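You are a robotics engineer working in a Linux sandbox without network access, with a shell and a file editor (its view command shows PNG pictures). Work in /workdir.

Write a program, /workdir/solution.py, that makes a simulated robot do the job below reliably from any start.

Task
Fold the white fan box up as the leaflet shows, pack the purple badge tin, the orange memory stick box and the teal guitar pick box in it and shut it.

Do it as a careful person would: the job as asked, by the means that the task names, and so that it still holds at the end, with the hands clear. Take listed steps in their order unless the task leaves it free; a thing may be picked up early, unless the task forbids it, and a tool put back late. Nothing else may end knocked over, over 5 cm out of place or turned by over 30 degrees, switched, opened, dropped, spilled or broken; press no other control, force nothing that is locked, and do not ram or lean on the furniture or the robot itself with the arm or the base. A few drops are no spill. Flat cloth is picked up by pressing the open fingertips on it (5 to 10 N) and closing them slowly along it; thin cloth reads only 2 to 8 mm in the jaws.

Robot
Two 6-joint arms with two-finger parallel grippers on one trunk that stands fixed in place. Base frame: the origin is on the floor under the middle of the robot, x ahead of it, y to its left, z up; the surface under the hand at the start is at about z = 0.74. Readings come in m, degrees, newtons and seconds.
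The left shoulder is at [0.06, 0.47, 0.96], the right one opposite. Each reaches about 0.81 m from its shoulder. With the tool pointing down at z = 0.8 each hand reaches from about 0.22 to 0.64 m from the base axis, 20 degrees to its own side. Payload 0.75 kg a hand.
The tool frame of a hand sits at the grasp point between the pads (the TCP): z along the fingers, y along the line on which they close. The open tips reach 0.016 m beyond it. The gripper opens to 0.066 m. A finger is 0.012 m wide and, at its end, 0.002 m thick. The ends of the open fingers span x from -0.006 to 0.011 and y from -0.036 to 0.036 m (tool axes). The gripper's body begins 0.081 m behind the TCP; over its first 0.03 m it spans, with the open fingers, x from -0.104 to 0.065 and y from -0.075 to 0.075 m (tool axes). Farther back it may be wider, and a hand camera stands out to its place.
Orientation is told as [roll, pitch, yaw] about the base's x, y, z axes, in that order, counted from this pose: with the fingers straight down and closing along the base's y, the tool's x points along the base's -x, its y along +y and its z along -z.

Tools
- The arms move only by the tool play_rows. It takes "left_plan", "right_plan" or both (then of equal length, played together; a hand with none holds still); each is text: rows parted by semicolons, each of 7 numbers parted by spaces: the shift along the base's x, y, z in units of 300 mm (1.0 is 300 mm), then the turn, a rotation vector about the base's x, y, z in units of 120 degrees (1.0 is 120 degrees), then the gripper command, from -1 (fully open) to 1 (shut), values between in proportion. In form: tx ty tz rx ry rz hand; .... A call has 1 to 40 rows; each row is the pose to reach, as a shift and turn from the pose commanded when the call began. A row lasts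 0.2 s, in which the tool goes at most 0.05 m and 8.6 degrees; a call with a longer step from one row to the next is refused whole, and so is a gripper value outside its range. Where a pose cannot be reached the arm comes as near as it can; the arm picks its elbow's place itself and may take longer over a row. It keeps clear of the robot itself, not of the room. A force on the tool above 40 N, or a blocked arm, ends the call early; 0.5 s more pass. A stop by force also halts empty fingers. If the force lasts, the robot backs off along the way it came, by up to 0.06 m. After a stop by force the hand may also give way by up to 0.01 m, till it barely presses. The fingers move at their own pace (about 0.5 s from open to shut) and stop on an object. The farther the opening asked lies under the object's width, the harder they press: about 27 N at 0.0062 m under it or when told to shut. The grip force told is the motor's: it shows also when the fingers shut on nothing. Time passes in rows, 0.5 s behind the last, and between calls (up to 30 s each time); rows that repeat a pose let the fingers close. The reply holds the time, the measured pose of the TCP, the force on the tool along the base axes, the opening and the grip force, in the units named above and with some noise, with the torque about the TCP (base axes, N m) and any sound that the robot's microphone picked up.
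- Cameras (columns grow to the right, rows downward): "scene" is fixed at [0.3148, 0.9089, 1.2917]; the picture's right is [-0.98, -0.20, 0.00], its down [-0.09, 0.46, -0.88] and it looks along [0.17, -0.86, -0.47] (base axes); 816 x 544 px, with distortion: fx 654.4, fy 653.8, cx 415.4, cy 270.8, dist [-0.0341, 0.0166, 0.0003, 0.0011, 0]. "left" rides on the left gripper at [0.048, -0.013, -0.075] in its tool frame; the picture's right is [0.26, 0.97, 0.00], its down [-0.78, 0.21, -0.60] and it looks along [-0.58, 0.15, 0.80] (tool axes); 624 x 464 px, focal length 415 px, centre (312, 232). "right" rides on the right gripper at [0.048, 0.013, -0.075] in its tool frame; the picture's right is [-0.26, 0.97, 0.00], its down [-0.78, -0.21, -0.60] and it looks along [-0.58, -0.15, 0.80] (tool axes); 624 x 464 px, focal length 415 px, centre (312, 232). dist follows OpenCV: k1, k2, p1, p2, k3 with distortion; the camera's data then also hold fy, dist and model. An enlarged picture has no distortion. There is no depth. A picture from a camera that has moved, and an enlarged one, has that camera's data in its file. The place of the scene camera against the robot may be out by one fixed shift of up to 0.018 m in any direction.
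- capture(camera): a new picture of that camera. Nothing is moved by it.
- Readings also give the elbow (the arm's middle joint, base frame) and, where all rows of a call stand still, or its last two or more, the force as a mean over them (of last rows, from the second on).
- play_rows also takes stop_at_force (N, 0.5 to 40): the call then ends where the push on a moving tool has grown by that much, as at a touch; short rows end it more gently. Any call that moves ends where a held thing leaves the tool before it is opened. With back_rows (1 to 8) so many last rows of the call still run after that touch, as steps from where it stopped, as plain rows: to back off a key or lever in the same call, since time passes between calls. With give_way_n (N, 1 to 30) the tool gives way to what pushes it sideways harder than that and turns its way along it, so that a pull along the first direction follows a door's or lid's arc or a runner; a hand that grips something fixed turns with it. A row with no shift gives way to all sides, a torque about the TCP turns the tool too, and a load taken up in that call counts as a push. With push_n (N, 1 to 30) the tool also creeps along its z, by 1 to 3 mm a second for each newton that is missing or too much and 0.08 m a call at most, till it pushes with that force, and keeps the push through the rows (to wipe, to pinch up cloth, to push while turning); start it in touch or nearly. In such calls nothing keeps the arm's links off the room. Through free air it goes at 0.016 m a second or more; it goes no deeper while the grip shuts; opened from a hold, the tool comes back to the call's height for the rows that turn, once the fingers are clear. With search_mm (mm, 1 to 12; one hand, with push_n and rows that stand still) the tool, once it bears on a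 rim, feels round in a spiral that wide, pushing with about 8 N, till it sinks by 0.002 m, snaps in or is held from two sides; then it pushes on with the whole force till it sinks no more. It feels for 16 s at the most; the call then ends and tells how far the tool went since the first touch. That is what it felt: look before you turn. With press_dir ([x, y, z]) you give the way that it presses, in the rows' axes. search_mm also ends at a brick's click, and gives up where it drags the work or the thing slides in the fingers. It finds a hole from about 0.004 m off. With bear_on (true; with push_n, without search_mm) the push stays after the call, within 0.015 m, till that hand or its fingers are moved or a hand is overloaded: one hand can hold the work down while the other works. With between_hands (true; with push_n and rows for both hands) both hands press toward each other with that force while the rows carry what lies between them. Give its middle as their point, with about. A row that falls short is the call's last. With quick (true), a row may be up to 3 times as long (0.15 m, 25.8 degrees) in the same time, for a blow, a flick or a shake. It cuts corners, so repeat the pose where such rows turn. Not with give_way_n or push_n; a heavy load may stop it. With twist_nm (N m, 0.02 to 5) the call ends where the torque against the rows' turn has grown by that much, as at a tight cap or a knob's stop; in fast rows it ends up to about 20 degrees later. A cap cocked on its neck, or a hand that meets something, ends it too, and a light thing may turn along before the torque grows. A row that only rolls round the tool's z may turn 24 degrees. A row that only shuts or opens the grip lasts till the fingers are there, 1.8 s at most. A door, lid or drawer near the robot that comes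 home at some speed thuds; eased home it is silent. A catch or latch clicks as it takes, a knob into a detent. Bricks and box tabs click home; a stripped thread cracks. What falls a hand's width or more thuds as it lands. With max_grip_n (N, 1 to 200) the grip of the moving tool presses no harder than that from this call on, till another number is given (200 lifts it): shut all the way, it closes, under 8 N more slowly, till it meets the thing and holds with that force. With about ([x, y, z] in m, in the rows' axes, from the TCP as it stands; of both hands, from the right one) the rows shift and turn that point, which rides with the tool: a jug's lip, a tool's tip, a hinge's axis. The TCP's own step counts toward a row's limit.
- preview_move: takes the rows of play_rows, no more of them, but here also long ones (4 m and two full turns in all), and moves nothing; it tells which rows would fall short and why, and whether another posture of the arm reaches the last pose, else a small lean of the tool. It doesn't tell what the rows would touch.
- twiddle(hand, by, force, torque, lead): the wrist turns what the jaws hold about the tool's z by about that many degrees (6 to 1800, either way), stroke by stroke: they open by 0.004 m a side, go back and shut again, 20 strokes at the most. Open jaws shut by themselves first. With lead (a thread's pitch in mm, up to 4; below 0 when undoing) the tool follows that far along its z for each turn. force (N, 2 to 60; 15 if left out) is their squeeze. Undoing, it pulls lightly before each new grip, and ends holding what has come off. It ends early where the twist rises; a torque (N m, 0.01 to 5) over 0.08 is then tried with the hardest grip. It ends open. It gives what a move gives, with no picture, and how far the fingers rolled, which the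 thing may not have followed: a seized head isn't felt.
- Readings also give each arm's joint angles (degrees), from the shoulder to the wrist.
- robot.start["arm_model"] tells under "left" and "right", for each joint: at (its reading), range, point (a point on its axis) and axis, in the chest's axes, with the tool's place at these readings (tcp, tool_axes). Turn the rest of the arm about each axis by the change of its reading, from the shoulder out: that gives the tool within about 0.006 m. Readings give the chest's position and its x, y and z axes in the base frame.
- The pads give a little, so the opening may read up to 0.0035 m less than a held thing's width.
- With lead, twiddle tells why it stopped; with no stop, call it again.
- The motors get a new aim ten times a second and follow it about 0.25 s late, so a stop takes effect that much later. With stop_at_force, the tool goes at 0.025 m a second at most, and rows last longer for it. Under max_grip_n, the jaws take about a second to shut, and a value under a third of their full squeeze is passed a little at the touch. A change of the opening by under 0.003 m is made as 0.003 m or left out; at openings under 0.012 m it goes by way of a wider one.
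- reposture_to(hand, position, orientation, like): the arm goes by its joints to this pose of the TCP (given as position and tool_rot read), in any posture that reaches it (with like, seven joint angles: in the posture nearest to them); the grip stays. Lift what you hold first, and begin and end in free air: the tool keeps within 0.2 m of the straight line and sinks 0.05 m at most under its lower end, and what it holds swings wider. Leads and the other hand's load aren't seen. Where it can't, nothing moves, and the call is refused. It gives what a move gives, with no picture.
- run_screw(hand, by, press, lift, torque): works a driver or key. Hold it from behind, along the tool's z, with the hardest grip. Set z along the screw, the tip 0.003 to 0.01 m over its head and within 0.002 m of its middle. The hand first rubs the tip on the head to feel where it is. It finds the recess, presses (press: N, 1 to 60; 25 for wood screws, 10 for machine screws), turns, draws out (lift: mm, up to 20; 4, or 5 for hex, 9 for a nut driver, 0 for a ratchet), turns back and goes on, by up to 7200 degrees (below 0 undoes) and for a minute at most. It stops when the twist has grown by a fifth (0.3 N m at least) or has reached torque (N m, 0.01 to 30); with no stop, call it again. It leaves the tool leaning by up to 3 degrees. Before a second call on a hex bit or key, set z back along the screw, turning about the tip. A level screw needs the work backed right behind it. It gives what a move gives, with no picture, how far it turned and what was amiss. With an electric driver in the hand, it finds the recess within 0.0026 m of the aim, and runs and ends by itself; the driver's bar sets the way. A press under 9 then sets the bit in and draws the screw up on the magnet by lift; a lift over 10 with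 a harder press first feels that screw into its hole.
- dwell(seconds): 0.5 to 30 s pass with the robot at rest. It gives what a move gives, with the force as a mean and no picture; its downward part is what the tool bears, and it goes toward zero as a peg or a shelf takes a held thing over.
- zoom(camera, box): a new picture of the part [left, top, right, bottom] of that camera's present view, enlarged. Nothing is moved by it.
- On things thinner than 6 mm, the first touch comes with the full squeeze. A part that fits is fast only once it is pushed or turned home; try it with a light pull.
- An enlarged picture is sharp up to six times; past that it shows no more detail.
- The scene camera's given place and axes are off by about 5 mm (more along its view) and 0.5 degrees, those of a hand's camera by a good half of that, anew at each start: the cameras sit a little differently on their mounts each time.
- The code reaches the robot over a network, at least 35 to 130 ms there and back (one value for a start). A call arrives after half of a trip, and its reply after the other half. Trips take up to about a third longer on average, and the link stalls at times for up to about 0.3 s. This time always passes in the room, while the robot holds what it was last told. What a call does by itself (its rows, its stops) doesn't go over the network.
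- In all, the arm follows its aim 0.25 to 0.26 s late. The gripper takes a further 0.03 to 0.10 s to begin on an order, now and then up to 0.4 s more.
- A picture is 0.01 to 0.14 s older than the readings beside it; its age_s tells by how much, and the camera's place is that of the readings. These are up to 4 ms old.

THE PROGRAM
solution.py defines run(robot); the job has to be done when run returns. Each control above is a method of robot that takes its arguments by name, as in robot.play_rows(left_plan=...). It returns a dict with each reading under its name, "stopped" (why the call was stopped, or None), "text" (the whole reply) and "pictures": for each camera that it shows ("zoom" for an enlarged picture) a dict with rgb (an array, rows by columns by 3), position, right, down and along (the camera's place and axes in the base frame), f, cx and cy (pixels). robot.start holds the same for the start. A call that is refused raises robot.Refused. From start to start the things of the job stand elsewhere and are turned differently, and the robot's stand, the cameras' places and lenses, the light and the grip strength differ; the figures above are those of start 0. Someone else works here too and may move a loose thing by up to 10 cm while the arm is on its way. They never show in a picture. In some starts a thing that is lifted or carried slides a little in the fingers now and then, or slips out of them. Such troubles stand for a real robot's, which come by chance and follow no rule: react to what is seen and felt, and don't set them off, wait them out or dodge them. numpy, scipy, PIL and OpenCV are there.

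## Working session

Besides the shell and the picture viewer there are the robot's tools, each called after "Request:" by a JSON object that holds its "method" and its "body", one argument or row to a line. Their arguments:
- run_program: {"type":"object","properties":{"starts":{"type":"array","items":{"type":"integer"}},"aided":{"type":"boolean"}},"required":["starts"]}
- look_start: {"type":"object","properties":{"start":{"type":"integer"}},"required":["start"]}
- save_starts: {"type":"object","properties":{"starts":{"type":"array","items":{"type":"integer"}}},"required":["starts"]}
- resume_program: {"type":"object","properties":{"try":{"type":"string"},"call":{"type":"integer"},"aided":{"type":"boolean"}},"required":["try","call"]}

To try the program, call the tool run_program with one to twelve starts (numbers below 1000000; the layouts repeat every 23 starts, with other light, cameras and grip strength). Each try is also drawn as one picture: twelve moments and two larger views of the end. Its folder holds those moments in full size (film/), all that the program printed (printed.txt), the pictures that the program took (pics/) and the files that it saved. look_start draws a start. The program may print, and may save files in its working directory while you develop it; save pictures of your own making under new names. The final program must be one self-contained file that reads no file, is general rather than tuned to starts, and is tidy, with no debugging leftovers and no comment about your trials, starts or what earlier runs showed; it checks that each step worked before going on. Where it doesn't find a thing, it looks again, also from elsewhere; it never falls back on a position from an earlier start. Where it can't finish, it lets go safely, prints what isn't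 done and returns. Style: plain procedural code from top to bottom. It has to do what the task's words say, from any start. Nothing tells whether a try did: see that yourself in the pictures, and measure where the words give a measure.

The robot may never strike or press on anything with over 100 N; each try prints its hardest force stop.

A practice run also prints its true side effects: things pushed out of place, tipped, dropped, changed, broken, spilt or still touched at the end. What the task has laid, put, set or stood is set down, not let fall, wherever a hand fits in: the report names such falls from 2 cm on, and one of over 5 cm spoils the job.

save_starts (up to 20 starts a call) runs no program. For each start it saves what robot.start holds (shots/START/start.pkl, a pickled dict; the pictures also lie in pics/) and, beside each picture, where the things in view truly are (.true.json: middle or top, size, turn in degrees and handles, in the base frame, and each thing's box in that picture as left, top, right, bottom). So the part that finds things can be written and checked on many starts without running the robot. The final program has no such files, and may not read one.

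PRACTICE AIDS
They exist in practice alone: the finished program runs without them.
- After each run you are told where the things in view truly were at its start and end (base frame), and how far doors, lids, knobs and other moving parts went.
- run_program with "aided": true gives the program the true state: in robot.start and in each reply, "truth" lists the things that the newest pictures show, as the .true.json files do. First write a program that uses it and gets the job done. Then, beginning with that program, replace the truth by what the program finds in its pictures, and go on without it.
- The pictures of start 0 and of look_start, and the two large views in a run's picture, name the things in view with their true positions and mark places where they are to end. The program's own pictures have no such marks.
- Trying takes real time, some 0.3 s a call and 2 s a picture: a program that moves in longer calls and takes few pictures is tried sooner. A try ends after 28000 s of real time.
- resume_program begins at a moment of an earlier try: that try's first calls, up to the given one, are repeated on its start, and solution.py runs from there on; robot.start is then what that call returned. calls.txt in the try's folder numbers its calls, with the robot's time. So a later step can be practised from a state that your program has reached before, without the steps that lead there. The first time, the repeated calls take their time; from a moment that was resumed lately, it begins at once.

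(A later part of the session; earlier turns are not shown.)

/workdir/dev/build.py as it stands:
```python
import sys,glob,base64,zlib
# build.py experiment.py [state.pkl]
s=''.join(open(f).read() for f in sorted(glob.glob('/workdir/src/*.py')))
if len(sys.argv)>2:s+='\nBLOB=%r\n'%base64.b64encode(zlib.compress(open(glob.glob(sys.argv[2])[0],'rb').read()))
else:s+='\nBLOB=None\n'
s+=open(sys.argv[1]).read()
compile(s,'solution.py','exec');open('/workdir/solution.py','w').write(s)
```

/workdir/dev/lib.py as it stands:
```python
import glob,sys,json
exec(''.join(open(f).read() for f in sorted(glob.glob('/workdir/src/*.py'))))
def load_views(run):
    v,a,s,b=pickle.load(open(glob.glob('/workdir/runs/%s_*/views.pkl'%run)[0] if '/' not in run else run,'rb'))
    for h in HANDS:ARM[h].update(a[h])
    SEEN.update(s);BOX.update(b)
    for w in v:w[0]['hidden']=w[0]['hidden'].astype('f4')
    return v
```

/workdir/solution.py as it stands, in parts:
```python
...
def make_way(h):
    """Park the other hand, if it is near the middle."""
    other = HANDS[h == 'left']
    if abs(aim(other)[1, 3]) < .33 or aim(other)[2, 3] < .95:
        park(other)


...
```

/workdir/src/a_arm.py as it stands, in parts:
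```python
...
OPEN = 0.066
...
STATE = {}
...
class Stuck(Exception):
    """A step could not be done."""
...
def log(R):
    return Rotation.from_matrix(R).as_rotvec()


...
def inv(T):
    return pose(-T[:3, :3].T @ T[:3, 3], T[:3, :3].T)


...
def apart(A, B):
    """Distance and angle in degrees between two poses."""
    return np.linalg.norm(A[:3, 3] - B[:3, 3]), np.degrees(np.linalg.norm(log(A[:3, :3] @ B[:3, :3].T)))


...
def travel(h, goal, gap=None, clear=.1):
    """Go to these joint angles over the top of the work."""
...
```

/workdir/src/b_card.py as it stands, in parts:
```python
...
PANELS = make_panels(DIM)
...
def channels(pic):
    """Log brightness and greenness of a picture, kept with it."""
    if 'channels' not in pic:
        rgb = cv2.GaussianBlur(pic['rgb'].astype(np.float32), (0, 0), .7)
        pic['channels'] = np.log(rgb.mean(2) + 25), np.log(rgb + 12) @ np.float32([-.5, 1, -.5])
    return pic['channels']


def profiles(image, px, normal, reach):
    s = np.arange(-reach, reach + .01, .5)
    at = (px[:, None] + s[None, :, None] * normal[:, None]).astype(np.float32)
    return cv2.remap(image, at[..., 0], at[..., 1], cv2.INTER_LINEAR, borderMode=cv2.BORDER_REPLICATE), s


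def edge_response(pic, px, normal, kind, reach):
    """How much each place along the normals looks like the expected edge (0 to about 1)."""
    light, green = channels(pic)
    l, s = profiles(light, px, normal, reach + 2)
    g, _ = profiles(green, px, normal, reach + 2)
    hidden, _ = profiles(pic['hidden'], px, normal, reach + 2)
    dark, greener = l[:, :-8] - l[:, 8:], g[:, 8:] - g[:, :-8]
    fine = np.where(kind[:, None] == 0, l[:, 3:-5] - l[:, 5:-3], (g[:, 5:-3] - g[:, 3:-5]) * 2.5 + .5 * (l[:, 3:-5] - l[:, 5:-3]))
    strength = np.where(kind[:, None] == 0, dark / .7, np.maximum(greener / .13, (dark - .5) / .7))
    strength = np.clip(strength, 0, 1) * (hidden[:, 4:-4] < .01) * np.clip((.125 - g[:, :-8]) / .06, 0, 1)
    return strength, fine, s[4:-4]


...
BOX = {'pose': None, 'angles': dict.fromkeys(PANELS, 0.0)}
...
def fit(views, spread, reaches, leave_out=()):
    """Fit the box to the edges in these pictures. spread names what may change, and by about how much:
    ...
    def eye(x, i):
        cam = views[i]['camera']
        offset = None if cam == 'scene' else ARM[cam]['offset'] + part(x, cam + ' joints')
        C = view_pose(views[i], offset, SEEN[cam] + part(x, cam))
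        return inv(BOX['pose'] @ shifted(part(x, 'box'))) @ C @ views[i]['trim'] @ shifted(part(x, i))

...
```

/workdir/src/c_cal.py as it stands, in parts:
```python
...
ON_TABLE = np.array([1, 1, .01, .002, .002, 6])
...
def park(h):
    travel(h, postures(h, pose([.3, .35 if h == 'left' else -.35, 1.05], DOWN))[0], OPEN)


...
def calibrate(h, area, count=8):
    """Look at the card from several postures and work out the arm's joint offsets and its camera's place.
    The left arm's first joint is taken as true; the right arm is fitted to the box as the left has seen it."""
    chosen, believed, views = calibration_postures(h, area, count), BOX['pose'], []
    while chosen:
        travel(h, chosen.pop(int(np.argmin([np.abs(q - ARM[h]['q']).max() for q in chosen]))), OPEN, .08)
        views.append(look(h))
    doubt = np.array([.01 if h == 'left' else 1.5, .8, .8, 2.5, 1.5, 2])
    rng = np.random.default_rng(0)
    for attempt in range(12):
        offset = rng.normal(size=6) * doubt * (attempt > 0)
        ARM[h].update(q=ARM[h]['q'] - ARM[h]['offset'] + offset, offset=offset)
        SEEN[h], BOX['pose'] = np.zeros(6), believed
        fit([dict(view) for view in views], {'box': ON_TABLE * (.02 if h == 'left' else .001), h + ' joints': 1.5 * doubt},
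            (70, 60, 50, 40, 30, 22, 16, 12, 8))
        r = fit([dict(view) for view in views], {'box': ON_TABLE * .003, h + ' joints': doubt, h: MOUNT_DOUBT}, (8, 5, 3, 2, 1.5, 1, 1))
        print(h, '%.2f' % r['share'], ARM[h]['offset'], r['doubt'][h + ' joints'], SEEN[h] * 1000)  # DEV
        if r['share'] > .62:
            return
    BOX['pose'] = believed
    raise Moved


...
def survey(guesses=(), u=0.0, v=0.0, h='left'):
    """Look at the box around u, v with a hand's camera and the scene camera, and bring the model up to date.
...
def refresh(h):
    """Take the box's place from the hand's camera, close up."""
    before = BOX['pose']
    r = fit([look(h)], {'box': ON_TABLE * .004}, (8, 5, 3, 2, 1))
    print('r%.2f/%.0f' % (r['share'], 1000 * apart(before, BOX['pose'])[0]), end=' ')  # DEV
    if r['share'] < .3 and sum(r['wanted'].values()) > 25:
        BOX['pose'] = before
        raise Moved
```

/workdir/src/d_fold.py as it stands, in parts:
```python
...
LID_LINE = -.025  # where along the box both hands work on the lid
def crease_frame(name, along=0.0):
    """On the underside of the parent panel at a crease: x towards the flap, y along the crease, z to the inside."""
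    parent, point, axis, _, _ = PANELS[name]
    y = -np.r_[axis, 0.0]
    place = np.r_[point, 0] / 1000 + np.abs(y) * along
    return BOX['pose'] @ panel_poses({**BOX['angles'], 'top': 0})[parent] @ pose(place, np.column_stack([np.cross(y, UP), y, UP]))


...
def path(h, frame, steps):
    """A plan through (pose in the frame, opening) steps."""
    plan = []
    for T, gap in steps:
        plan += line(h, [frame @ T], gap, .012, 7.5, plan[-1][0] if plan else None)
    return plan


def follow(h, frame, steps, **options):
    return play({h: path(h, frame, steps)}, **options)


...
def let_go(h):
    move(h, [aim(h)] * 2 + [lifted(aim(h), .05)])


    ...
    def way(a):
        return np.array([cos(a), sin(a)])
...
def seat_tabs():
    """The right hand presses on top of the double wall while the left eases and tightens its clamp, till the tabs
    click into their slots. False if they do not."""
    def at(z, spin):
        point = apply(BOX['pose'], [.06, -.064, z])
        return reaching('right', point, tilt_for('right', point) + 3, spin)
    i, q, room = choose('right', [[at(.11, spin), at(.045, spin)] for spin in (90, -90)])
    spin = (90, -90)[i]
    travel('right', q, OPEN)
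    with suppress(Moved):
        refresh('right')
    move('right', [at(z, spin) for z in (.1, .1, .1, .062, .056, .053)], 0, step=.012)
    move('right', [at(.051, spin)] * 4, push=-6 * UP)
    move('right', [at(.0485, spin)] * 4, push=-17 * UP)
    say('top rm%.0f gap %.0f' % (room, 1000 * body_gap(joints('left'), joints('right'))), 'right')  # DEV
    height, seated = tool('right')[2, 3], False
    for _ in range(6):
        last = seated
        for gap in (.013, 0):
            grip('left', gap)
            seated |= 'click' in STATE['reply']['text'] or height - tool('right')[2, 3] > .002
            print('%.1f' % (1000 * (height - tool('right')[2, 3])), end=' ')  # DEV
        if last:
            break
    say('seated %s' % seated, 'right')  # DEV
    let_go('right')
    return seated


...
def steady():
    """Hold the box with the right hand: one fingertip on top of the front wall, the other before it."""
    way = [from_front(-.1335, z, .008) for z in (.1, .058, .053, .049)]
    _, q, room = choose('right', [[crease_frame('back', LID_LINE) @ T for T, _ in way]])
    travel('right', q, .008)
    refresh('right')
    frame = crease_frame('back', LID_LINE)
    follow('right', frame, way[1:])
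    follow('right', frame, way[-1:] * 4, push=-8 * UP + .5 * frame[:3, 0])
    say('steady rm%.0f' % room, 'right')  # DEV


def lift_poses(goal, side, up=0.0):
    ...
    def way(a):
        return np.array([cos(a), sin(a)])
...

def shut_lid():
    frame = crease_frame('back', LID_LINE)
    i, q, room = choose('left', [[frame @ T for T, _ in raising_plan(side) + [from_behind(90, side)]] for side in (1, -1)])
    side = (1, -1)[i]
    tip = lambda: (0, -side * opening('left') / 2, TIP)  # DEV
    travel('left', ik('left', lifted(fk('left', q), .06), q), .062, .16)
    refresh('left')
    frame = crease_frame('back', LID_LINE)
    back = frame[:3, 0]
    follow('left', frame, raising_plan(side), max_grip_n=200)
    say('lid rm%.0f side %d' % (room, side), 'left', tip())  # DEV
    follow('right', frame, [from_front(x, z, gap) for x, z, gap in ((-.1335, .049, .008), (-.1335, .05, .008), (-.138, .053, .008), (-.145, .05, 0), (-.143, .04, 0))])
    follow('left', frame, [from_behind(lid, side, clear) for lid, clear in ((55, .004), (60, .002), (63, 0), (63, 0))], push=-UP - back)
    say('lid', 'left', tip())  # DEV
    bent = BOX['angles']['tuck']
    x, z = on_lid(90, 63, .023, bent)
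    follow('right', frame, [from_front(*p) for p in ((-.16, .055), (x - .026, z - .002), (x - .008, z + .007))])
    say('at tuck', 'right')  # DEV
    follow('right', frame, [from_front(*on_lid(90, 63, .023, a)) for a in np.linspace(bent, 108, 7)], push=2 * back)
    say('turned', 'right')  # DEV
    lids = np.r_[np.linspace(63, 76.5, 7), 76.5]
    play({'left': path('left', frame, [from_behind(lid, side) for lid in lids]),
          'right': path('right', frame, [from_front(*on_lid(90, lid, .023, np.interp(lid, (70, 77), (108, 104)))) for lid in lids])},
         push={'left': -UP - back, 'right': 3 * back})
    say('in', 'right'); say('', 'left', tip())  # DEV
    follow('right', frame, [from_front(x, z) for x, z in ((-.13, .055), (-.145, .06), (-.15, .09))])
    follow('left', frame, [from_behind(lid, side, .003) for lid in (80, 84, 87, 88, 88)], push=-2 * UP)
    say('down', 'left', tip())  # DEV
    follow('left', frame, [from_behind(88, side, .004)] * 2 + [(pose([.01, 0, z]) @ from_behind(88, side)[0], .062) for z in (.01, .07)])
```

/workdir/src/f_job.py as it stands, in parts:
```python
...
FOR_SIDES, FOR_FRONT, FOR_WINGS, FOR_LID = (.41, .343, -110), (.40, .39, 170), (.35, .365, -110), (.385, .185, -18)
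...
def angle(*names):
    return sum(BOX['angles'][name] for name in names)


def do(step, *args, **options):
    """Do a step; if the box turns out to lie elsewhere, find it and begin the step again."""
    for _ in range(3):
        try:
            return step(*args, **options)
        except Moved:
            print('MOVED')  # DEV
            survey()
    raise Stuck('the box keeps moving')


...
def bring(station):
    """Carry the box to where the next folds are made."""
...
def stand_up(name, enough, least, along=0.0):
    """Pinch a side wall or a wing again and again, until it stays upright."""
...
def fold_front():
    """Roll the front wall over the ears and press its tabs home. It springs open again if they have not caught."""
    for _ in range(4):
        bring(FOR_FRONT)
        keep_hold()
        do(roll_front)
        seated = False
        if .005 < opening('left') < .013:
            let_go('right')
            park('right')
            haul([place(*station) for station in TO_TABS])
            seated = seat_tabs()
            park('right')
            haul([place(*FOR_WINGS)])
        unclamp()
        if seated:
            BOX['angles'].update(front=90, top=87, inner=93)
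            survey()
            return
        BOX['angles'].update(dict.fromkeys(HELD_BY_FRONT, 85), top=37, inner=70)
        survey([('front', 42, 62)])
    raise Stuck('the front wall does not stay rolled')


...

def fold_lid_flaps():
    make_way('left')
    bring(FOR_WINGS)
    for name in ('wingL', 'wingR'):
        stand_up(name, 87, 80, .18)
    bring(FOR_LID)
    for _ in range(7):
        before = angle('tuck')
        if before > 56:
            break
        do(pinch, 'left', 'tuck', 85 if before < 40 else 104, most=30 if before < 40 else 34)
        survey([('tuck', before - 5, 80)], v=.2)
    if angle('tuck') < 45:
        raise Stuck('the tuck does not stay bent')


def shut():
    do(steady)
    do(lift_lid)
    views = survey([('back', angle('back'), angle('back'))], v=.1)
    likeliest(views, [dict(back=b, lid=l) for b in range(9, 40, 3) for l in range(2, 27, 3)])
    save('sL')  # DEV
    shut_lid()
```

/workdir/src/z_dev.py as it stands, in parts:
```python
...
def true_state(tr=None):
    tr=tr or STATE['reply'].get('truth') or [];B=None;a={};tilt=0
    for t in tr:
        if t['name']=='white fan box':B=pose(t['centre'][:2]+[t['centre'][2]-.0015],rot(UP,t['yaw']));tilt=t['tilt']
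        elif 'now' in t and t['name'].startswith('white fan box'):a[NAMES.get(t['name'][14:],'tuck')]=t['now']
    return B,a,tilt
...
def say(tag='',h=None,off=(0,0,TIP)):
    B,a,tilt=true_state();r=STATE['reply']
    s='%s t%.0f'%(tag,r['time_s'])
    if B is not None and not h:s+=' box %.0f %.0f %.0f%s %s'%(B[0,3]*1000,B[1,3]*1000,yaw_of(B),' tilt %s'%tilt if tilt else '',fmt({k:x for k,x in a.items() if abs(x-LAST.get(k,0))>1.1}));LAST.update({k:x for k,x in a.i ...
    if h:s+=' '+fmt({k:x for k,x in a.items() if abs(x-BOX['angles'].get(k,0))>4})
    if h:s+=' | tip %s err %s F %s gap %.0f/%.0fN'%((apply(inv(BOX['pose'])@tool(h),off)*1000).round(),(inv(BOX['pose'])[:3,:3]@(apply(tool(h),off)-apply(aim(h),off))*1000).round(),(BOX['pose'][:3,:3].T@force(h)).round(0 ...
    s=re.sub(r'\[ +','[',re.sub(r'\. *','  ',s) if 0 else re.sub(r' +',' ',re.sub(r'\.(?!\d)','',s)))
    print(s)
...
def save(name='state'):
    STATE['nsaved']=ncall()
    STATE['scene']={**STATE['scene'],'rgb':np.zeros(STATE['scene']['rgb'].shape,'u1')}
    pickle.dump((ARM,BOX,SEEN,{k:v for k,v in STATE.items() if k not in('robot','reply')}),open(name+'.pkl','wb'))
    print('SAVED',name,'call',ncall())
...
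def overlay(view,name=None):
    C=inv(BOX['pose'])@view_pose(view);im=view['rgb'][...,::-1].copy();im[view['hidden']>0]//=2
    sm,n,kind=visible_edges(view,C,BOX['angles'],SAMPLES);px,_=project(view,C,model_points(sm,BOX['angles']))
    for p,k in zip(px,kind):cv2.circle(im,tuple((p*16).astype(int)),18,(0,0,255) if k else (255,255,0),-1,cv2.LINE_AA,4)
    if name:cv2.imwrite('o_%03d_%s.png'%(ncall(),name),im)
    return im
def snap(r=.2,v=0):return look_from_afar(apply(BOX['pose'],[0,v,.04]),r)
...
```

Request:
{"method": "resume_program", "body": {
  "try": "runs/078_start0",
  "call": 493,
  "aided": true
}}

```text
start 0: the program ran to its end; ended at 991 s after 147 calls; force stops 0; side effects: none; picture: runs/082_start0/film.png
truly, at the start (base frame, m): white fan box middle [0.459, 0.238, 0.741], turned -75.0 degrees; purple badge tin middle [0.434, -0.022, 0.758], turned -180.0 degrees; white fan box inside top [0.46, 0.238, 0.743], turned -75.0 degrees; orange memory stick box middle [0.399, -0.094, 0.757], turned 161.0 degrees; teal guitar pick box middle [0.397, -0.174, 0.757], turned 177.0 degrees; brown goods board middle [0.408, -0.096, 0.744], turned 168.0 degrees; white fan box inner wall middle [0.32, 0.201, 0.741], turned to 0.0 degrees (shut 90.0, open 0.0); white fan box wall top middle [0.345, 0.208, 0.741], turned to -0.0 degrees (shut 90.0, open 0.0); white fan box right front ear middle [0.395, 0.108, 0.741], turned to -0.0 degrees (shut 90.0, open 0.0); white fan box front wall middle [0.37, 0.214, 0.741], turned to -0.0 degrees (shut 90.0, open 0.0); white fan box right side middle [0.486, 0.132, 0.741], turned to 0.0 degrees (shut 90.0, open 0.0); white fan box left front ear middle [0.34, 0.319, 0.741], turned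 to -0.0 degrees (shut 90.0, open 0.0); white fan box left side middle [0.431, 0.343, 0.741], turned to 0.0 degrees (shut 90.0, open 0.0); white fan box right back ear middle [0.574, 0.156, 0.741], turned to 0.0 degrees (shut 90.0, open 0.0); white fan box back wall middle [0.547, 0.261, 0.741], turned to -0.0 degrees (shut 90.0, open 0.0); white fan box left back ear middle [0.519, 0.366, 0.741], turned to 0.0 degrees (shut 90.0, open 0.0)
truly, at the end (base frame, m): white fan box middle [0.346, 0.363, 0.741], turned -111.0 degrees; purple badge tin middle [0.373, 0.407, 0.752], turned -88.0 degrees; white fan box inside top [0.348, 0.362, 0.743], turned -111.0 degrees; orange memory stick box middle [0.342, 0.359, 0.751], turned 159.0 degrees; teal guitar pick box middle [0.33, 0.315, 0.751], turned 160.0 degrees; white fan box right side middle [0.316, 0.281, 0.764], turned to 89.0 degrees (shut 90.0, open 0.0); white fan box right back ear middle [0.389, 0.281, 0.764], turned to 83.0 degrees (shut 90.0, open 0.0); white fan box right front ear middle [0.264, 0.331, 0.765], turned to 89.6 degrees (shut 90.0, open 0.0); white fan box wall top middle [0.284, 0.386, 0.787], turned to 82.6 degrees (shut 90.0, open 0.0); white fan box inner wall middle [0.288, 0.385, 0.765], turned to 96.4 degrees (shut 90.0, open 0.0); white fan box front wall middle [0.281, 0.387, 0.764], turned to 89.4 degrees (shut 90.0, open 0.0); white fan box back wall middle [0.432, 0.331, 0.741], turned to 0.0 degrees (shut 90.0, open 0.0); white fan box right lid wing middle [0.481, 0.207, 0.742], turned to 0.0 degrees (shut 90.0, open 0.0); white fan box left back ear middle [0.433, 0.396, 0.764], turned to 82.5 degrees (shut 90.0, open 0.0); white fan box left front ear middle [0.305, 0.44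, 0.765], turned to 89.6 degrees (shut 90.0, open 0.0); white fan box left side middle [0.377, 0.444, 0.764], turned to 89.0 degrees (shut 90.0, open 0.0)
truly, parts that move: white fan box inner wall turns from 90 (shut) to 0 (open) degrees: 0 at the start, 0 to 119 on the way, 96.4 at the end; white fan box wall top turns from 90 (shut) to 0 (open) degrees: -0 at the start, -0 to 85.1 on the way, 82.6 at the end; white fan box right front ear turns from 90 (shut) to 0 (open) degrees: -0 at the start, -0 to 90 on the way, 89.6 at the end; white fan box front wall turns from 90 (shut) to 0 (open) degrees: -0 at the start, -0 to 90.5 on the way, 89.4 at the end; white fan box right side turns from 90 (shut) to 0 (open) degrees: 0 at the start, 0 to 89 on the way, 89 at the end; white fan box left front ear turns from 90 (shut) to 0 (open) degrees: -0 at the start, -0 to 89.6 on the way, 89.6 at the end; white fan box left side turns from 90 (shut) to 0 (open) degrees: 0 at the start, 0 to 89 on the way, 89 at the end; white fan box right back ear turns from 90 (shut) to 0 (open) degrees: 0 at the start, 0 to 83.1 on the way, 83 at the end
r0.64/7 top rm8 gap 25 t778 | tip [60 -61 51] err [-1 0 3] F [8 -2 28] gap 0/20N
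0.7 0.7 TEXT heard: click, click
1.6 1.8 1.8 2.0 seated True t784 T=85 I=96 | tip [61 -61 49] err [-0 1 1] F [-1 1 25] gap 0/20N
True
hauled t793 T=85 I=96 | tip [-42 -65 19] err [1 0 -1] F [-1 4 -3] gap 9/27N
  sv 0.73 0.72 []  |pe -6 4 1.1 TRUE T=83(87) I=96(93)
SAVED s4 call 512
m0.7 badge [434. -22. 749.] [-0. -0.] -11
m0.6 badge [435. -22. 749.] [1. 0.] 75
took badge tin t821 T=83 | tip [339 212 11] err [-0 -0 -4] F [5 -2 2] gap 49/8N
set t830 T=83 | tip [331 87 2] err [2 1 -4] F [10 -1 7] gap 49/8N
m0.3 badge [320.  27. 740.] [1. 1.] 65
m0.6 badge [329.  30. 740.] [10.  4.] -30
took badge tin t847 T=83 | tip [324 96 6] err [1 1 0] F [3 4 -2] gap 49/8N
r0.81/0 set t858 T=83 | tip [-48 7 8] err [1 -1 -0] F [1 -2 10] gap 49/8N
m0.5 badge [373. 405. 743.] [4. 4.] 39
m0.5 memor [398. -94. 749.] [-1. -0.] 1
m0.6 memor [399. -94. 749.] [0. 0.] -1
took memory stick box t885 T=83 | tip [419 201 13] err [1 -1 -2] F [7 -3 2] gap 32/7N
set t894 T=83 | tip [331 86 4] err [2 0 -2] F [-2 -0 6] gap 31/8N
m0.6 memor [320.  27. 740.] [1. 1.] 2
m0.8 memor [330.  30. 740.] [11.  4.] 2
took memory stick box t913 T=83 | tip [326 94 6] err [0 -1 0] F [2 2 -1] gap 31/8N
r0.85/1 set t923 T=83 | tip [5 -0 9] err [-1 1 1] F [-1 0 15] gap 31/8N
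m1.1 memor [347. 364. 743.] [5. 5.] 1
m1.2 pick  [ 398. -173.  749.] [-0.  0.] -1
m1.0 pick  [ 398. -173.  749.] [ 0. -0.] 0
took pick box t948 T=83 | tip [494 229 13] err [2 -1 -2] F [-6 3 -3] gap 37/7N
set t958 T=83 | tip [330 87 4] err [1 -0 -2] F [1 -0 9] gap 37/8N
m0.3 pick  [320.  28. 740.] [1. 1.] 2
m0.9 pick  [329.  32. 740.] [10.  5.] 1
took pick box t977 T=83 | tip [321 94 5] err [-0 1 -1] F [-2 -2 2] gap 51/8N
r0.36/1 set t987 T=83 | tip [48 2 8] err [0 -0 -1] F [-1 -1 14] gap 51/8N
m1.5 pick  [336. 320. 743.] [6. 5.] 2
SAVED s5 call 640
SAVED state call 640
```

```bash
cd /workdir; python3 - <<'E'
s=open('src/d_fold.py').read()
s=s.replace('''    """Hold the box with the right hand: one fingertip on top of the front wall, the other before it."""''','''    """Hold the box with the right hand: one fingertip on top of the front wall, the other before it.
    Returns how the box as the right hand sees it is shifted from where the left hand sees it."""''')
s=s.replace("""    travel('right', q, .008)
    refresh('right')
    frame = crease_frame('back', LID_LINE)
    follow('right', frame, way[1:])
""","""    travel('right', q, OPEN)
    known = BOX['pose']
    refresh('right')
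    frame, shift = crease_frame('back', LID_LINE), BOX['pose'] @ inv(known)
    BOX['pose'] = known
    follow('right', frame, way[:1] * 3 + way[1:])
""")
s=s.replace("""    say('steady rm%.0f' % room, 'right')  # DEV
""","""    say('steady rm%.0f' % room, 'right')  # DEV
    return shift
""")
a=s.index('def shut_lid')
t=s[a:].replace("def shut_lid():","def shut_lid(shift):").replace("follow('right', frame,","follow('right', shift @ frame,").replace("path('right', frame,","path('right', shift @ frame,")
s=s[:a]+t
open('src/d_fold.py','w').write(s)
s=open('src/f_job.py').read()
s=s.replace("    do(steady)\n","    shift = do(steady)\n").replace("    save('sL')  # DEV\n    shut_lid()","    STATE['shift'] = shift; save('sL')  # DEV\n    shut_lid(shift)")
open('src/f_job.py','w').write(s)
s=open('src/c_cal.py').read()
s=s.replace("ON_TABLE * (.02 if h == 'left' else .001)","ON_TABLE * (.02 if h == 'left' else .004)").replace("{'box': ON_TABLE * .003, h + ' joints'","{'box': ON_TABLE * .005, h + ' joints'")
open('src/c_cal.py','w').write(s)
E
cat > dev/m2.py <<'E'
def main(robot):
    fold_lid_flaps();save('s6')
    shut();say('shut')
    let_go('right');park('right');park('left');snap(.15)
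E
python3 dev/build.py dev/m2.py 'runs/082_*/s5.pkl'
```

```text
(no output)
```

Request:
{"method": "resume_program", "body": {
  "try": "runs/082_start0",
  "call": 640,
  "aided": true
}}

```text
start 0: the program crashed; ended at 1166 s after 121 calls; force stops 0; side effects: none; picture: runs/083_start0/film.png
truly, at the start (base frame, m): white fan box middle [0.459, 0.238, 0.741], turned -75.0 degrees; purple badge tin middle [0.434, -0.022, 0.758], turned -180.0 degrees; white fan box inside top [0.46, 0.238, 0.743], turned -75.0 degrees; orange memory stick box middle [0.399, -0.094, 0.757], turned 161.0 degrees; teal guitar pick box middle [0.397, -0.174, 0.757], turned 177.0 degrees; brown goods board middle [0.408, -0.096, 0.744], turned 168.0 degrees; white fan box inner wall middle [0.32, 0.201, 0.741], turned to 0.0 degrees (shut 90.0, open 0.0); white fan box wall top middle [0.345, 0.208, 0.741], turned to -0.0 degrees (shut 90.0, open 0.0); white fan box right front ear middle [0.395, 0.108, 0.741], turned to -0.0 degrees (shut 90.0, open 0.0); white fan box front wall middle [0.37, 0.214, 0.741], turned to -0.0 degrees (shut 90.0, open 0.0); white fan box right side middle [0.486, 0.132, 0.741], turned to 0.0 degrees (shut 90.0, open 0.0); white fan box left front ear middle [0.34, 0.319, 0.741], turned to -0.0 degrees (shut 90.0, open 0.0); white fan box left side middle [0.431, 0.343, 0.741], turned to 0.0 degrees (shut 90.0, open 0.0); white fan box right back ear middle [0.574, 0.156, 0.741], turned to 0.0 degrees (shut 90.0, open 0.0); white fan box back wall middle [0.547, 0.261, 0.741], turned to -0.0 degrees (shut 90.0, open 0.0); white fan box left back ear middle [0.519, 0.366, 0.741], turned to 0.0 degrees (shut 90.0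, open 0.0)
truly, at the end (base frame, m): white fan box middle [0.378, 0.184, 0.741], turned -19.0 degrees; purple badge tin middle [0.328, 0.212, 0.752], turned 2.0 degrees; white fan box inside top [0.379, 0.186, 0.743], turned -19.0 degrees; orange memory stick box middle [0.38, 0.178, 0.751], turned -111.0 degrees; teal guitar pick box middle [0.421, 0.165, 0.751], turned -111.0 degrees; white fan box left side middle [0.297, 0.213, 0.764], turned to 90.4 degrees (shut 90.0, open 0.0); white fan box left back ear middle [0.343, 0.27, 0.764], turned to 82.4 degrees (shut 90.0, open 0.0); white fan box wall top middle [0.356, 0.122, 0.787], turned to 82.5 degrees (shut 90.0, open 0.0); white fan box inner wall middle [0.358, 0.126, 0.765], turned to 96.5 degrees (shut 90.0, open 0.0); white fan box front wall middle [0.355, 0.119, 0.764], turned to 89.4 degrees (shut 90.0, open 0.0); white fan box back wall middle [0.409, 0.271, 0.741], turned to -0.0 degrees (shut 90.0, open 0.0); white fan box right back ear middle [0.459, 0.229, 0.764], turned to 82.9 degrees (shut 90.0, open 0.0); white fan box left lid wing middle [0.362, 0.382, 0.758], turned to 96.2 degrees (shut 90.0, open 0.0); white fan box right front ear middle [0.411, 0.103, 0.765], turned to 89.6 degrees (shut 90.0, open 0.0); white fan box right side middle [0.46, 0.156, 0.764], turned to 89.0 degrees (shut 90.0, open 0.0); white fan box lid middle [0.437, 0.353, 0.741], turned to 0.0 degrees (shut 90.0, open 0.0)
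truly, parts that move: white fan box inner wall turns from 90 (shut) to 0 (open) degrees: 0 at the start, 0 to 119 on the way, 96.5 at the end; white fan box wall top turns from 90 (shut) to 0 (open) degrees: -0 at the start, -0 to 85.1 on the way, 82.5 at the end; white fan box right front ear turns from 90 (shut) to 0 (open) degrees: -0 at the start, -0 to 89.6 on the way, 89.6 at the end; white fan box front wall turns from 90 (shut) to 0 (open) degrees: -0 at the start, -0 to 90.5 on the way, 89.4 at the end; white fan box right side turns from 90 (shut) to 0 (open) degrees: 0 at the start, 0 to 89 on the way, 89 at the end; white fan box left front ear turns from 90 (shut) to 0 (open) degrees: -0 at the start, -0 to 89.6 on the way, 89.6 at the end; white fan box left side turns from 90 (shut) to 0 (open) degrees: 0 at the start, 0 to 90.4 on the way, 90.4 at the end; white fan box right back ear turns from 90 (shut) to 0 (open) degrees: 0 at the start, 0 to 83.1 on the way, 82.9 at the end
61.] wL=32 |pe -5 4 0.4 TRUE T=83(87) I=96(93)
r0.90/0 r0.98/0 wL 32>162 rm14 an29 (59/8) t1021 wL=163 | tip [-55 181 4] err [-1 -2 -0] F [-3 -7 26] gap 9/16N
  sv 0.79 0.79 [61.] wL=87 |pe -6 5 1.2 TRUE T=83(88) I=96(93)
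r0.86/2 r0.88/0 wL 87>170 rm13 an34 (35/0) t1039 wL=170 | tip [-53 182 4] err [-3 -0 0] F [-4 0 23] gap 6/11N
  sv 0.80 0.79 [60.] wL=96 |pe -7 5 0.4 TRUE T=83(88) I=96(93)
r1.00/0 r1.00/0 wR 0>63 rm15 an18 (54/8) t1056 T=83 wR=60 | tip [64 182 4] err [-0 -1 0] F [2 -9 28] gap 47/8N
  sv 0.84 0.85 [61.] wR=28 |pe -5 4 0.7 TRUE T=83(88) I=96(93)
r1.00/1 r0.98/0 wR 28>158 rm13 an27 (58/8) t1075 T=83 wR=160 | tip [54 181 4] err [-3 -1 0] F [4 -14 25] gap 9/17N
  sv 0.84 0.84 [42.] wR=85 |pe -6 3 1.0 TRUE T=83(88) I=96(93)
r0.96/2 r0.91/0 wR 85>170 rm13 an34 (36/0) t1092 T=82 wR=169 | tip [52 181 4] err [3 -1 0] F [6 -10 25] gap 6/14N
  sv 0.82 0.82 [43.] wR=93 |pe -6 3 0.8 TRUE T=82(88) I=96(93)
r0.62/1 carried rm24 t1111 T=82 | tip [-93 0 80] err [-0 0 -3] F [1 1 -4] gap 28/0N
  sv 0.66 0.65 []  |pe 8 7 0.6 TRUE T=82(88) I=96(93)
brought t1113 box 376 184 -19 sL=90 sR=89 beL=82 beR=83 F=89 T=82 I=96 wR=94
r0.79/1 r0.80/0 tk -0>54 rm25 an24 (60/8) t1125 T=82 tk=54 | tip [-0 221 3] err [-3 2 -0] F [-13 5 31] gap 53/8N
  sv 0.69 0.71 [69.] tk=25 |pe 7 7 0.6 TRUE T=82(88) I=96(93)
r0.86/1 r0.79/1 tk 25>85 rm25 an30 (61/8) t1142 T=82 tk=92 | tip [-1 214 3] err [-4 -0 -1] F [-12 3 27] gap 41/0N
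  sv 0.68 0.68 [71.] tk=42 |pe 8 8 0.4 TRUE tk=46(42) T=82(88) I=96(93)
r0.27/1 MOVED
  sv 0.67 0.66 []  |pe 6 7 0.4 TRUE T=82(88) I=96(93)
r0.26/1 MOVED
  sv 0.68 0.68 []  |pe 6 6 0.4 TRUE T=82(88) I=96(93)
r0.28/1 MOVED
  sv 0.67 0.65 []  |pe 6 7 0.4 TRUE T=82(88) I=96(93)
SAVED state call 761
Traceback (most recent call last):
  File "solution.py", line 1800, in run
    try:main(robot)
        ~~~~^^^^^^^
  File "solution.py", line 1825, in main
    fold_lid_flaps();save('s6')
    ~~~~~~~~~~~~~~^^
  File "solution.py", line 1734, in fold_lid_flaps
    do(pinch, 'left', 'tuck', 85 if before < 40 else 104, most=30 if before < 40 else 34)
    ~~^^^^^^^^^^^^^^^^^^^^^^^^^^^^^^^^^^^^^^^^^^^^^^^^^^^^^^^^^^^^^^^^^^^^^^^^^^^^^^^^^^^
  File "solution.py", line 1572, in do
    raise Stuck('the box keeps moving')
<run_path>.Stuck: the box keeps moving
```

```bash
cd /workdir; cat > dev/t.py <<'E'
exec(open('/workdir/dev/lib.py').read())
V=load_views('083')
def ncall():return 0
ims=[]
for v,a,b,t in V[-3:]+V[-13:-12]:
    BOX['pose']=b;BOX['angles']=dict(a)
    ims.append(cv2.resize(overlay(v),(780,540)))
    if v['camera']=='left':
        v['trim']=np.eye(4);bent={n:2 for n,x in a.items() if x}
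        r=fit([v],{'box':ON_TABLE*.004,**bent},(8,5,3,2,1));print(r['share'],BOX['angles']['tuck'],apart(b,BOX['pose']),{k:(r['found'][k],x) for k,x in r['wanted'].items() if x})
cv2.imwrite('/workdir/dev/v.png',np.vstack([np.hstack(ims[:2]),np.hstack(ims[2:])]))
E
python3 dev/t.py
```

```text
0.2641509433962264 43.23146271305764 (np.float64(0.0008467503697360415), np.float64(0.0708933698477721)) {'lid': (np.float64(2.0), np.float64(3.0)), 'tuck': (np.float64(8.0), np.float64(35.0)), 'wingR': (np.float64(4.0), np.float64(15.0))}
0.5238095238095238 42.12897073080918 (np.float64(0.0006099983164923223), np.float64(0.21990202979468682)) {'top': (np.float64(34.0), np.float64(34.0)), 'back': (np.float64(1.0), np.float64(2.0)), 'lid': (np.float64(2.0), np.float64(2.0)), 'sideL': (np.float64(22.0), np.float64(53.0)), 'back_earL': (np.float64(11.0), np.float64(26.0)), 'sideR': (np.float64(4.0), np.float64(26.0)), 'back_earR': (np.float64(6.0), np.float64(11.0)), 'wingR': (np.float64(8.0), np.float64(14.0))}
0.8571428571428571 23.84456964531507 (np.float64(0.0007108067043210085), np.float64(0.07379628840855729)) {'lid': (np.float64(3.0), np.float64(3.0)), 'tuck': (np.float64(60.0), np.float64(60.0)), 'wingR': (np.float64(3.0), np.float64(14.0))}
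```

View /workdir/dev/v.png

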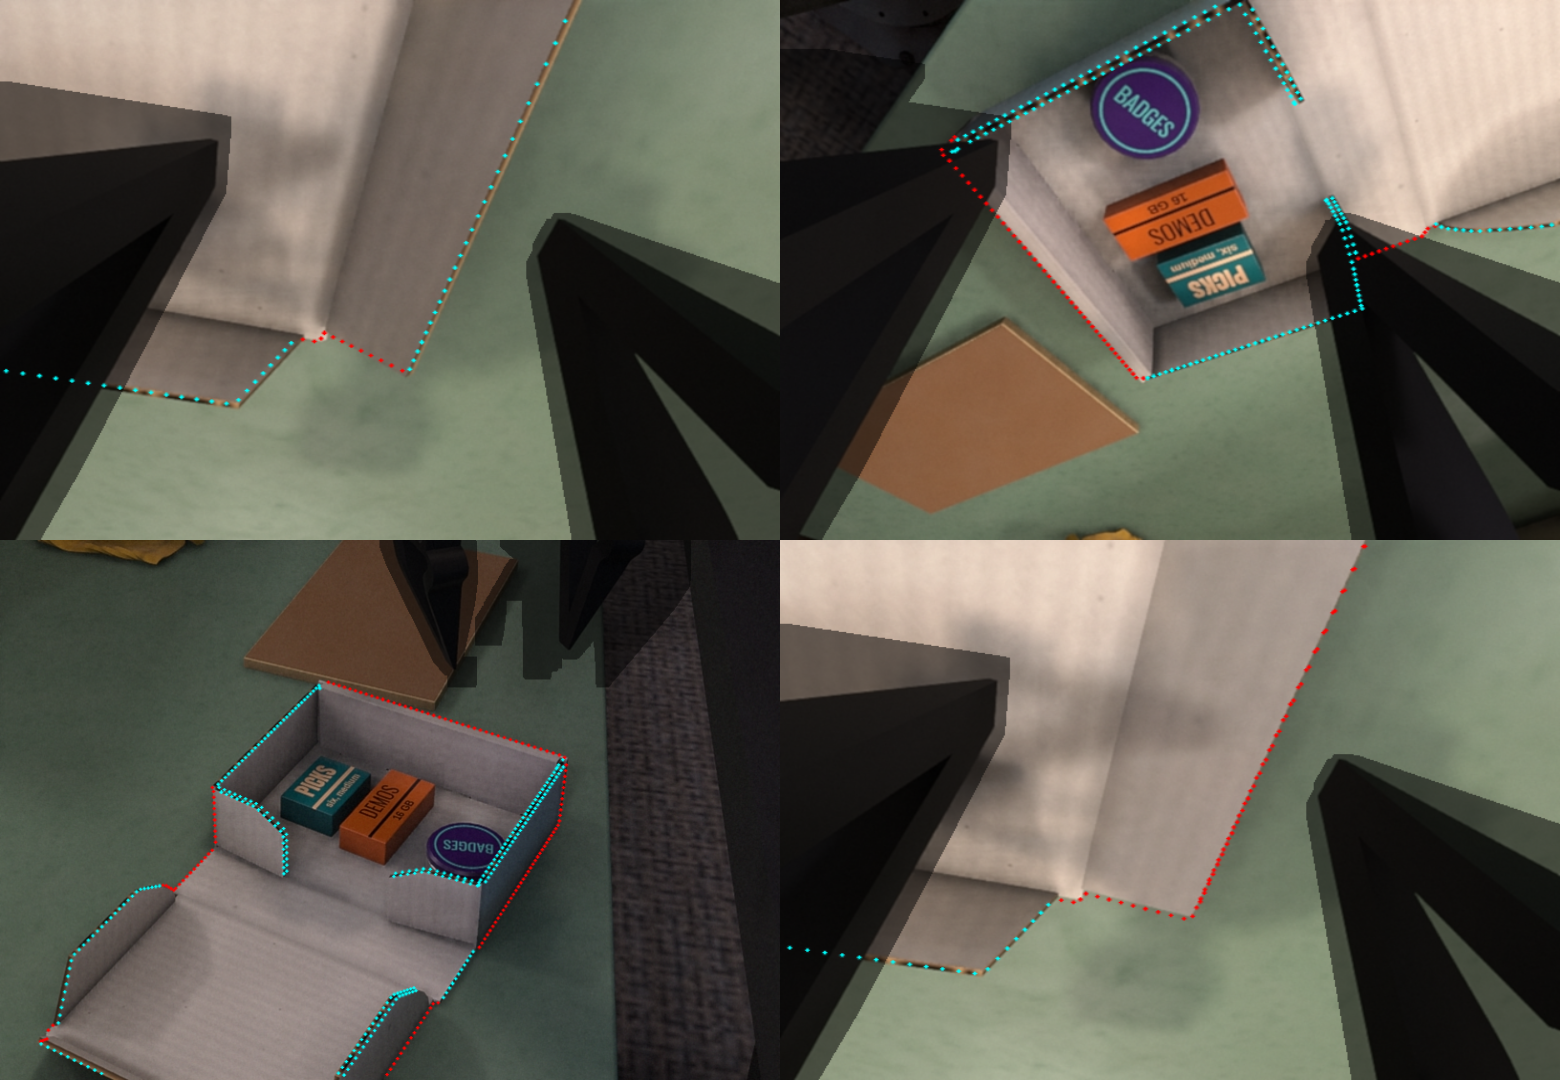

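```bash
cd /workdir; cp src/b_card.py dev/b_card_083.py; python3 - <<'E'
s=open('src/b_card.py').read()
s=s.replace('''"""Log brightness and greenness of a picture, kept with it."""''','''"""Log brightness, greenness and brownness of a picture, kept with it."""''')
s=s.replace("np.log(rgb + 12) @ np.float32([-.5, 1, -.5])\n    return pic['channels']","*(np.log(rgb + 12) @ np.float32(w) for w in ([-.5, 1, -.5], [1, 0, -1]))\n    return pic['channels']")
a=s.index("    light, green = channels(pic)");b=s.index("    strength = np.clip(strength, 0, 1)")
s=s[:a]+'''    (l, s), (g, _), (b, _), (hidden, _) = (profiles(image, px, normal, reach + 2) for image in (*channels(pic), pic['hidden']))
    dark, greener, browner = l[:, :-8] - l[:, 8:], g[:, 8:] - g[:, :-8], b[:, 8:] - b[:, :-8]
    l_step, g_step, b_step = (c[:, 5:-3] - c[:, 3:-5] for c in (l, g, b))
    fine = np.where(kind[:, None] == 0, np.maximum(-l_step, 1.5 * b_step), 2.5 * g_step - .5 * l_step)
    strength = np.where(kind[:, None] == 0, np.maximum(dark / .7, (browner - .05) / .25), np.maximum(greener / .13, (dark - .5) / .7))
'''+s[b:]
open('src/b_card.py','w').write(s)
E
cat > dev/t.py <<'E'
exec(open('/workdir/dev/lib.py').read())
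import sys
if len(sys.argv)>1:exec(open(sys.argv[1]).read())
for run in ('067','074','083'):
    V=load_views(run);R={'left':[],'scene':[],'right':[]}
    for v,a,b,t in V[-60:]:
        B,an,_=true_state(t)
        if b is None:continue
        BOX['pose']=b;BOX['angles']={**dict.fromkeys(PANELS,0.),**a,**an};v['trim']=np.eye(4);v['slack']=2
        r=fit([v],{'box':ON_TABLE*.004},(8,5,3,2,1))
        if sum(r['wanted'].values())>25:R[v['camera']].append(r['share'])
    for c in R:
        if R[c]:print(run,c,len(R[c]),np.percentile(R[c],[0,10,50,90]))
E
python3 dev/t.py dev/b_card_083.py & python3 dev/t.py > dev/o.txt; wait; echo; cat dev/o.txt
```

```text
067 left 38 [0.39 0.44 0.64 0.84]
067 scene 15 [0.64 0.66 0.74 0.8 ]
067 right 7 [0.59 0.59 0.76 0.83]
074 left 7 [0.17 0.27 0.87 0.99]
074 scene 5 [0.39 0.49 0.85 0.89]
083 left 32 [0.28 0.53 0.83 1.  ]
083 scene 12 [0.63 0.7  0.75 0.82]

067 left 38 [0.49 0.64 0.74 0.89]
067 scene 15 [0.79 0.83 0.89 0.92]
067 right 7 [0.61 0.69 0.76 0.84]
074 left 7 [0.17 0.27 0.87 0.99]
074 scene 5 [0.35 0.47 0.85 0.89]
083 left 32 [0.66 0.81 0.92 1.  ]
083 scene 12 [0.87 0.87 0.9  0.94]
```

```bash
cd /workdir; python3 - <<'E'
s=open('src/c_cal.py').read()
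s=s.replace("""        BOX['pose'] = before
        raise Moved""","""        BOX['pose'] = before
        if not BOX.get('confirmed'):
            raise Moved""")
s=s.replace('''"""Take the box's place from the hand's camera, close up."""''','''"""Take the box's place from the hand's camera, close up."""''')
open('src/c_cal.py','w').write(s)
s=open('src/f_job.py').read()
s=s.replace("""    for _ in range(3):
        try:
            return step(*args, **options)
        except Moved:
            print('MOVED')  # DEV
            survey()
""","""    for _ in range(4):
        try:
            result = step(*args, **options)
            BOX['confirmed'] = False
            return result
        except Moved:
            print('MOVED')  # DEV
            before = BOX['pose']
            survey()
            BOX['confirmed'] = apart(before, BOX['pose'])[0] < .008
""")
a=s.index("def fold_lid_flaps");b=s.index("def shut(")
s=s[:a]+'''def fold_wings():
    make_way('left')
    bring(FOR_WINGS)
    for name in ('wingL', 'wingR'):
        stand_up(name, 87, 80, .18)


def fold_tuck():
    bring(FOR_LID)
    for _ in range(7):
        before = angle('tuck')
        if before > 56:
            break
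        do(pinch, 'left', 'tuck', 85 if before < 38 else 104, most=30 if before < 38 else 34)
        survey([('tuck', before - 5, 80)], v=.2)
    if angle('tuck') < 45:
        raise Stuck('the tuck does not stay bent')


'''+s[b:]
open('src/f_job.py','w').write(s)
E
cat > dev/m2.py <<'E'
def main(robot):
    fold_tuck();save('s6')
    shut();say('shut')
    let_go('right');park('right');park('left');snap(.15)
E
python3 dev/build.py dev/m2.py 'runs/083_*/state.pkl'
```

```text
(no output)
```

Request:
{"method": "resume_program", "body": {
  "try": "runs/083_start0",
  "call": 761,
  "aided": true
}}

```text
start 0: the program ran to its end; ended at 1250 s after 44 calls; force stops 0; side effects: none; picture: runs/084_start0/film.png
truly, at the start (base frame, m): white fan box middle [0.459, 0.238, 0.741], turned -75.0 degrees; purple badge tin middle [0.434, -0.022, 0.758], turned -180.0 degrees; white fan box inside top [0.46, 0.238, 0.743], turned -75.0 degrees; orange memory stick box middle [0.399, -0.094, 0.757], turned 161.0 degrees; teal guitar pick box middle [0.397, -0.174, 0.757], turned 177.0 degrees; brown goods board middle [0.408, -0.096, 0.744], turned 168.0 degrees; white fan box inner wall middle [0.32, 0.201, 0.741], turned to 0.0 degrees (shut 90.0, open 0.0); white fan box wall top middle [0.345, 0.208, 0.741], turned to -0.0 degrees (shut 90.0, open 0.0); white fan box right front ear middle [0.395, 0.108, 0.741], turned to -0.0 degrees (shut 90.0, open 0.0); white fan box front wall middle [0.37, 0.214, 0.741], turned to -0.0 degrees (shut 90.0, open 0.0); white fan box right side middle [0.486, 0.132, 0.741], turned to 0.0 degrees (shut 90.0, open 0.0); white fan box left front ear middle [0.34, 0.319, 0.741], turned to -0.0 degrees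 (shut 90.0, open 0.0); white fan box left side middle [0.431, 0.343, 0.741], turned to 0.0 degrees (shut 90.0, open 0.0); white fan box right back ear middle [0.574, 0.156, 0.741], turned to 0.0 degrees (shut 90.0, open 0.0); white fan box back wall middle [0.547, 0.261, 0.741], turned to -0.0 degrees (shut 90.0, open 0.0); white fan box left back ear middle [0.519, 0.366, 0.741], turned to 0.0 degrees (shut 90.0, open 0.0)
truly, at the end (base frame, m): white fan box middle [0.367, 0.134, 0.741], turned -16.0 degrees; purple badge tin middle [0.314, 0.159, 0.752], turned 6.0 degrees; white fan box lid flap middle [0.392, 0.221, 0.922], turned to 12.7 degrees (shut 90.0, open 0.0); white fan box left lid wing middle [0.312, 0.233, 0.843], turned to 95.0 degrees (shut 90.0, open 0.0); white fan box lid middle [0.394, 0.227, 0.84], turned to 41.1 degrees (shut 90.0, open 0.0); white fan box right lid wing middle [0.467, 0.188, 0.843], turned to 92.3 degrees (shut 90.0, open 0.0); white fan box left back ear middle [0.327, 0.216, 0.764], turned to 86.1 degrees (shut 90.0, open 0.0); white fan box back wall middle [0.39, 0.215, 0.759], turned to 50.3 degrees (shut 90.0, open 0.0); white fan box left side middle [0.284, 0.158, 0.764], turned to 89.1 degrees (shut 90.0, open 0.0); white fan box wall top middle [0.349, 0.071, 0.787], turned to 82.5 degrees (shut 90.0, open 0.0); white fan box left front ear middle [0.293, 0.087, 0.764], turned to 89.6 degrees (shut 90.0, open 0.0); white fan box inner wall middle [0.35, 0.074, 0.765], turned to 96.5 degrees (shut 90.0, open 0.0); white fan box right side middle [0.451, 0.11, 0.764], turned to 88.9 degrees (shut 90.0, open 0.0); white fan box front wall middle [0.348, 0.067, 0.764], turned to 89.4 degrees (shut 90.0, open 0.0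); brown goods board middle [0.409, -0.096, 0.744], turned 168.0 degrees; white fan box right front ear middle [0.405, 0.055, 0.765], turned to 89.6 degrees (shut 90.0, open 0.0)
truly, parts that move: white fan box inner wall turns from 90 (shut) to 0 (open) degrees: 0 at the start, 0 to 96.5 on the way, 96.5 at the end; white fan box wall top turns from 90 (shut) to 0 (open) degrees: -0 at the start, -0 to 82.6 on the way, 82.5 at the end; white fan box right front ear turns from 90 (shut) to 0 (open) degrees: -0 at the start, -0 to 90 on the way, 89.6 at the end; white fan box front wall turns from 90 (shut) to 0 (open) degrees: -0 at the start, -0 to 90.6 on the way, 89.4 at the end; white fan box right side turns from 90 (shut) to 0 (open) degrees: 0 at the start, 0 to 89 on the way, 88.9 at the end; white fan box left front ear turns from 90 (shut) to 0 (open) degrees: -0 at the start, -0 to 90 on the way, 89.6 at the end; white fan box left side turns from 90 (shut) to 0 (open) degrees: 0 at the start, 0 to 90.4 on the way, 89.1 at the end; white fan box right back ear turns from 90 (shut) to 0 (open) degrees: 0 at the start, 0 to 90.1 on the way, 85.9 at the end
r0.77/0 r0.73/1 tk 42>104 rm25 an33 (49/1) t1176 T=82 tk=122 | tip [1 210 4] err [-1 -2 -1] F [-7 3 23] gap 29/0N
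  sv 0.89 0.85 [107.] tk=63 |pe 8 7 0.4 TRUE T=82(88)
SAVED s6 call 773
r0.76/8 steady rm13 t1192 T=82 | tip [-35 -74 43] err [-0 -2 -3] F [1 9 3] gap 12/2N
r0.74/1 lifted rm21 gap 46 t1202 beL=87 T=82 Lid=24 tk=56 | tip [43 90 180] err [1 4 1] F [-7 6 4] gap 2/27N
  sv 0.82 0.64 [20.] B=22 |pe 8 6 0.8 TRUE T=82(88) I=96(93) tk=59(63)
  lk 248 first -65 B=21 Lid=14 |pe 8 6 0.8 TRUE T=82(88) I=96(93) tk=59(63) Lid=11(14)
SAVED sL call 787
r0.76/1 lid rm19 side 1 t1222 beL=90 beR=90 T=82 B=91 Lid=48 | tip [-23 36 80] err [-0 7 -3] F [5 3 -4] gap 61/0N
lid t1225 beL=90 beR=90 T=82 B=91 Lid=58 | tip [-23 25 72] err [-1 4 -0] F [1 4 5] gap 62/0N
ENDED stopped in row 3 (right hand): the held thing left the tool; the comma
at tuck t1229 beL=90 beR=90 T=82 B=90 Lid=55 | tip [-36 -83 90] err [-0 -6 -10] F [-2 -13 1] gap 0/6N
turned t1231 beL=90 beR=90 T=82 B=90 Lid=54 tk=114 | tip [-35 -56 76] err [-0 -2 -6] F [-2 -14 -0] gap 0/6N
in t1233 beL=90 beR=90 T=82 B=90 Lid=65 tk=118 | tip [-34 -60 51] err [1 1 -2] F [1 0 2] gap 0/6N
 t1233 beL=90 beR=90 T=82 B=90 Lid=65 tk=118 | tip [-20 20 66] err [2 3 5] F [2 1 -1] gap 62/0N
down t1237 beL=89 beR=89 T=82 B=86 Lid=81 tk=-11 | tip [-16 25 58] err [6 10 8] F [-4 5 14] gap 62/1N
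shut t1239 box 367 134 -16 sL=89 feL=90 beL=87 F=89 T=82 I=96 B=59 Lid=46 wL=95 wR=92 tk=12
SAVED state call 805
```

```bash
cd /workdir; tail -22 runs/084_start0/calls.txt | cut -c1-330; grep -h "ENDED" runs/0[4-8]*/printed.txt | cut -c1-60 | sed 's/[0-9]\+/N/g' | sort | uniq -c; grep -rh "held thing left" runs/*/printed.txt runs/*/calls.txt | awk '{print length, $0}' | sort -n | tail -1 | cut -c1-700
```

```text
784 1205.3 s play_rows
785 1207.4 s play_rows
786 1207.5 s capture
787 1207.6 s zoom
788 1214.3 s play_rows
789 1214.3 s capture
790 1222.2 s play_rows
791 1223.8 s play_rows
792 1225.2 s play_rows
793 1227.0 s play_rows
794 1228.8 s play_rows
795 1230.8 s play_rows
796 1233.0 s play_rows
797 1234.8 s play_rows
798 1236.6 s play_rows
799 1239.1 s play_rows
800 1240.5 s play_rows
801 1245.7 s play_rows
802 1246.5 s reposture_to
803 1247.3 s play_rows
804 1249.8 s play_rows
805 1249.8 s zoom
      2 ENDED stopped in row N (left hand): the force on the tool p
     38 ENDED stopped in row N (left hand): the force on the tool pa
      6 ENDED stopped in row N (left hand): the held thing left the 
      1 ENDED stopped in row N (right hand): the held thing left the
     11 rN.N/N ENDED stopped in row N (left hand): the force on th
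      9 rN.N/N ENDED stopped in row N (left hand): the force on the
      1 rN.N/N rN.N/N ENDED stopped in row N (left hand): the for
208 th70 t97 box [360.  86. 740.] -81 sL=16 | tip [-81.7   3.3   3.9] err [0. 0. 0.] F [1. 0. 4.] gap 38.4/0N stopped in row 1 (left hand): the held thing left the tool; the commanded pose is now the measured one
```

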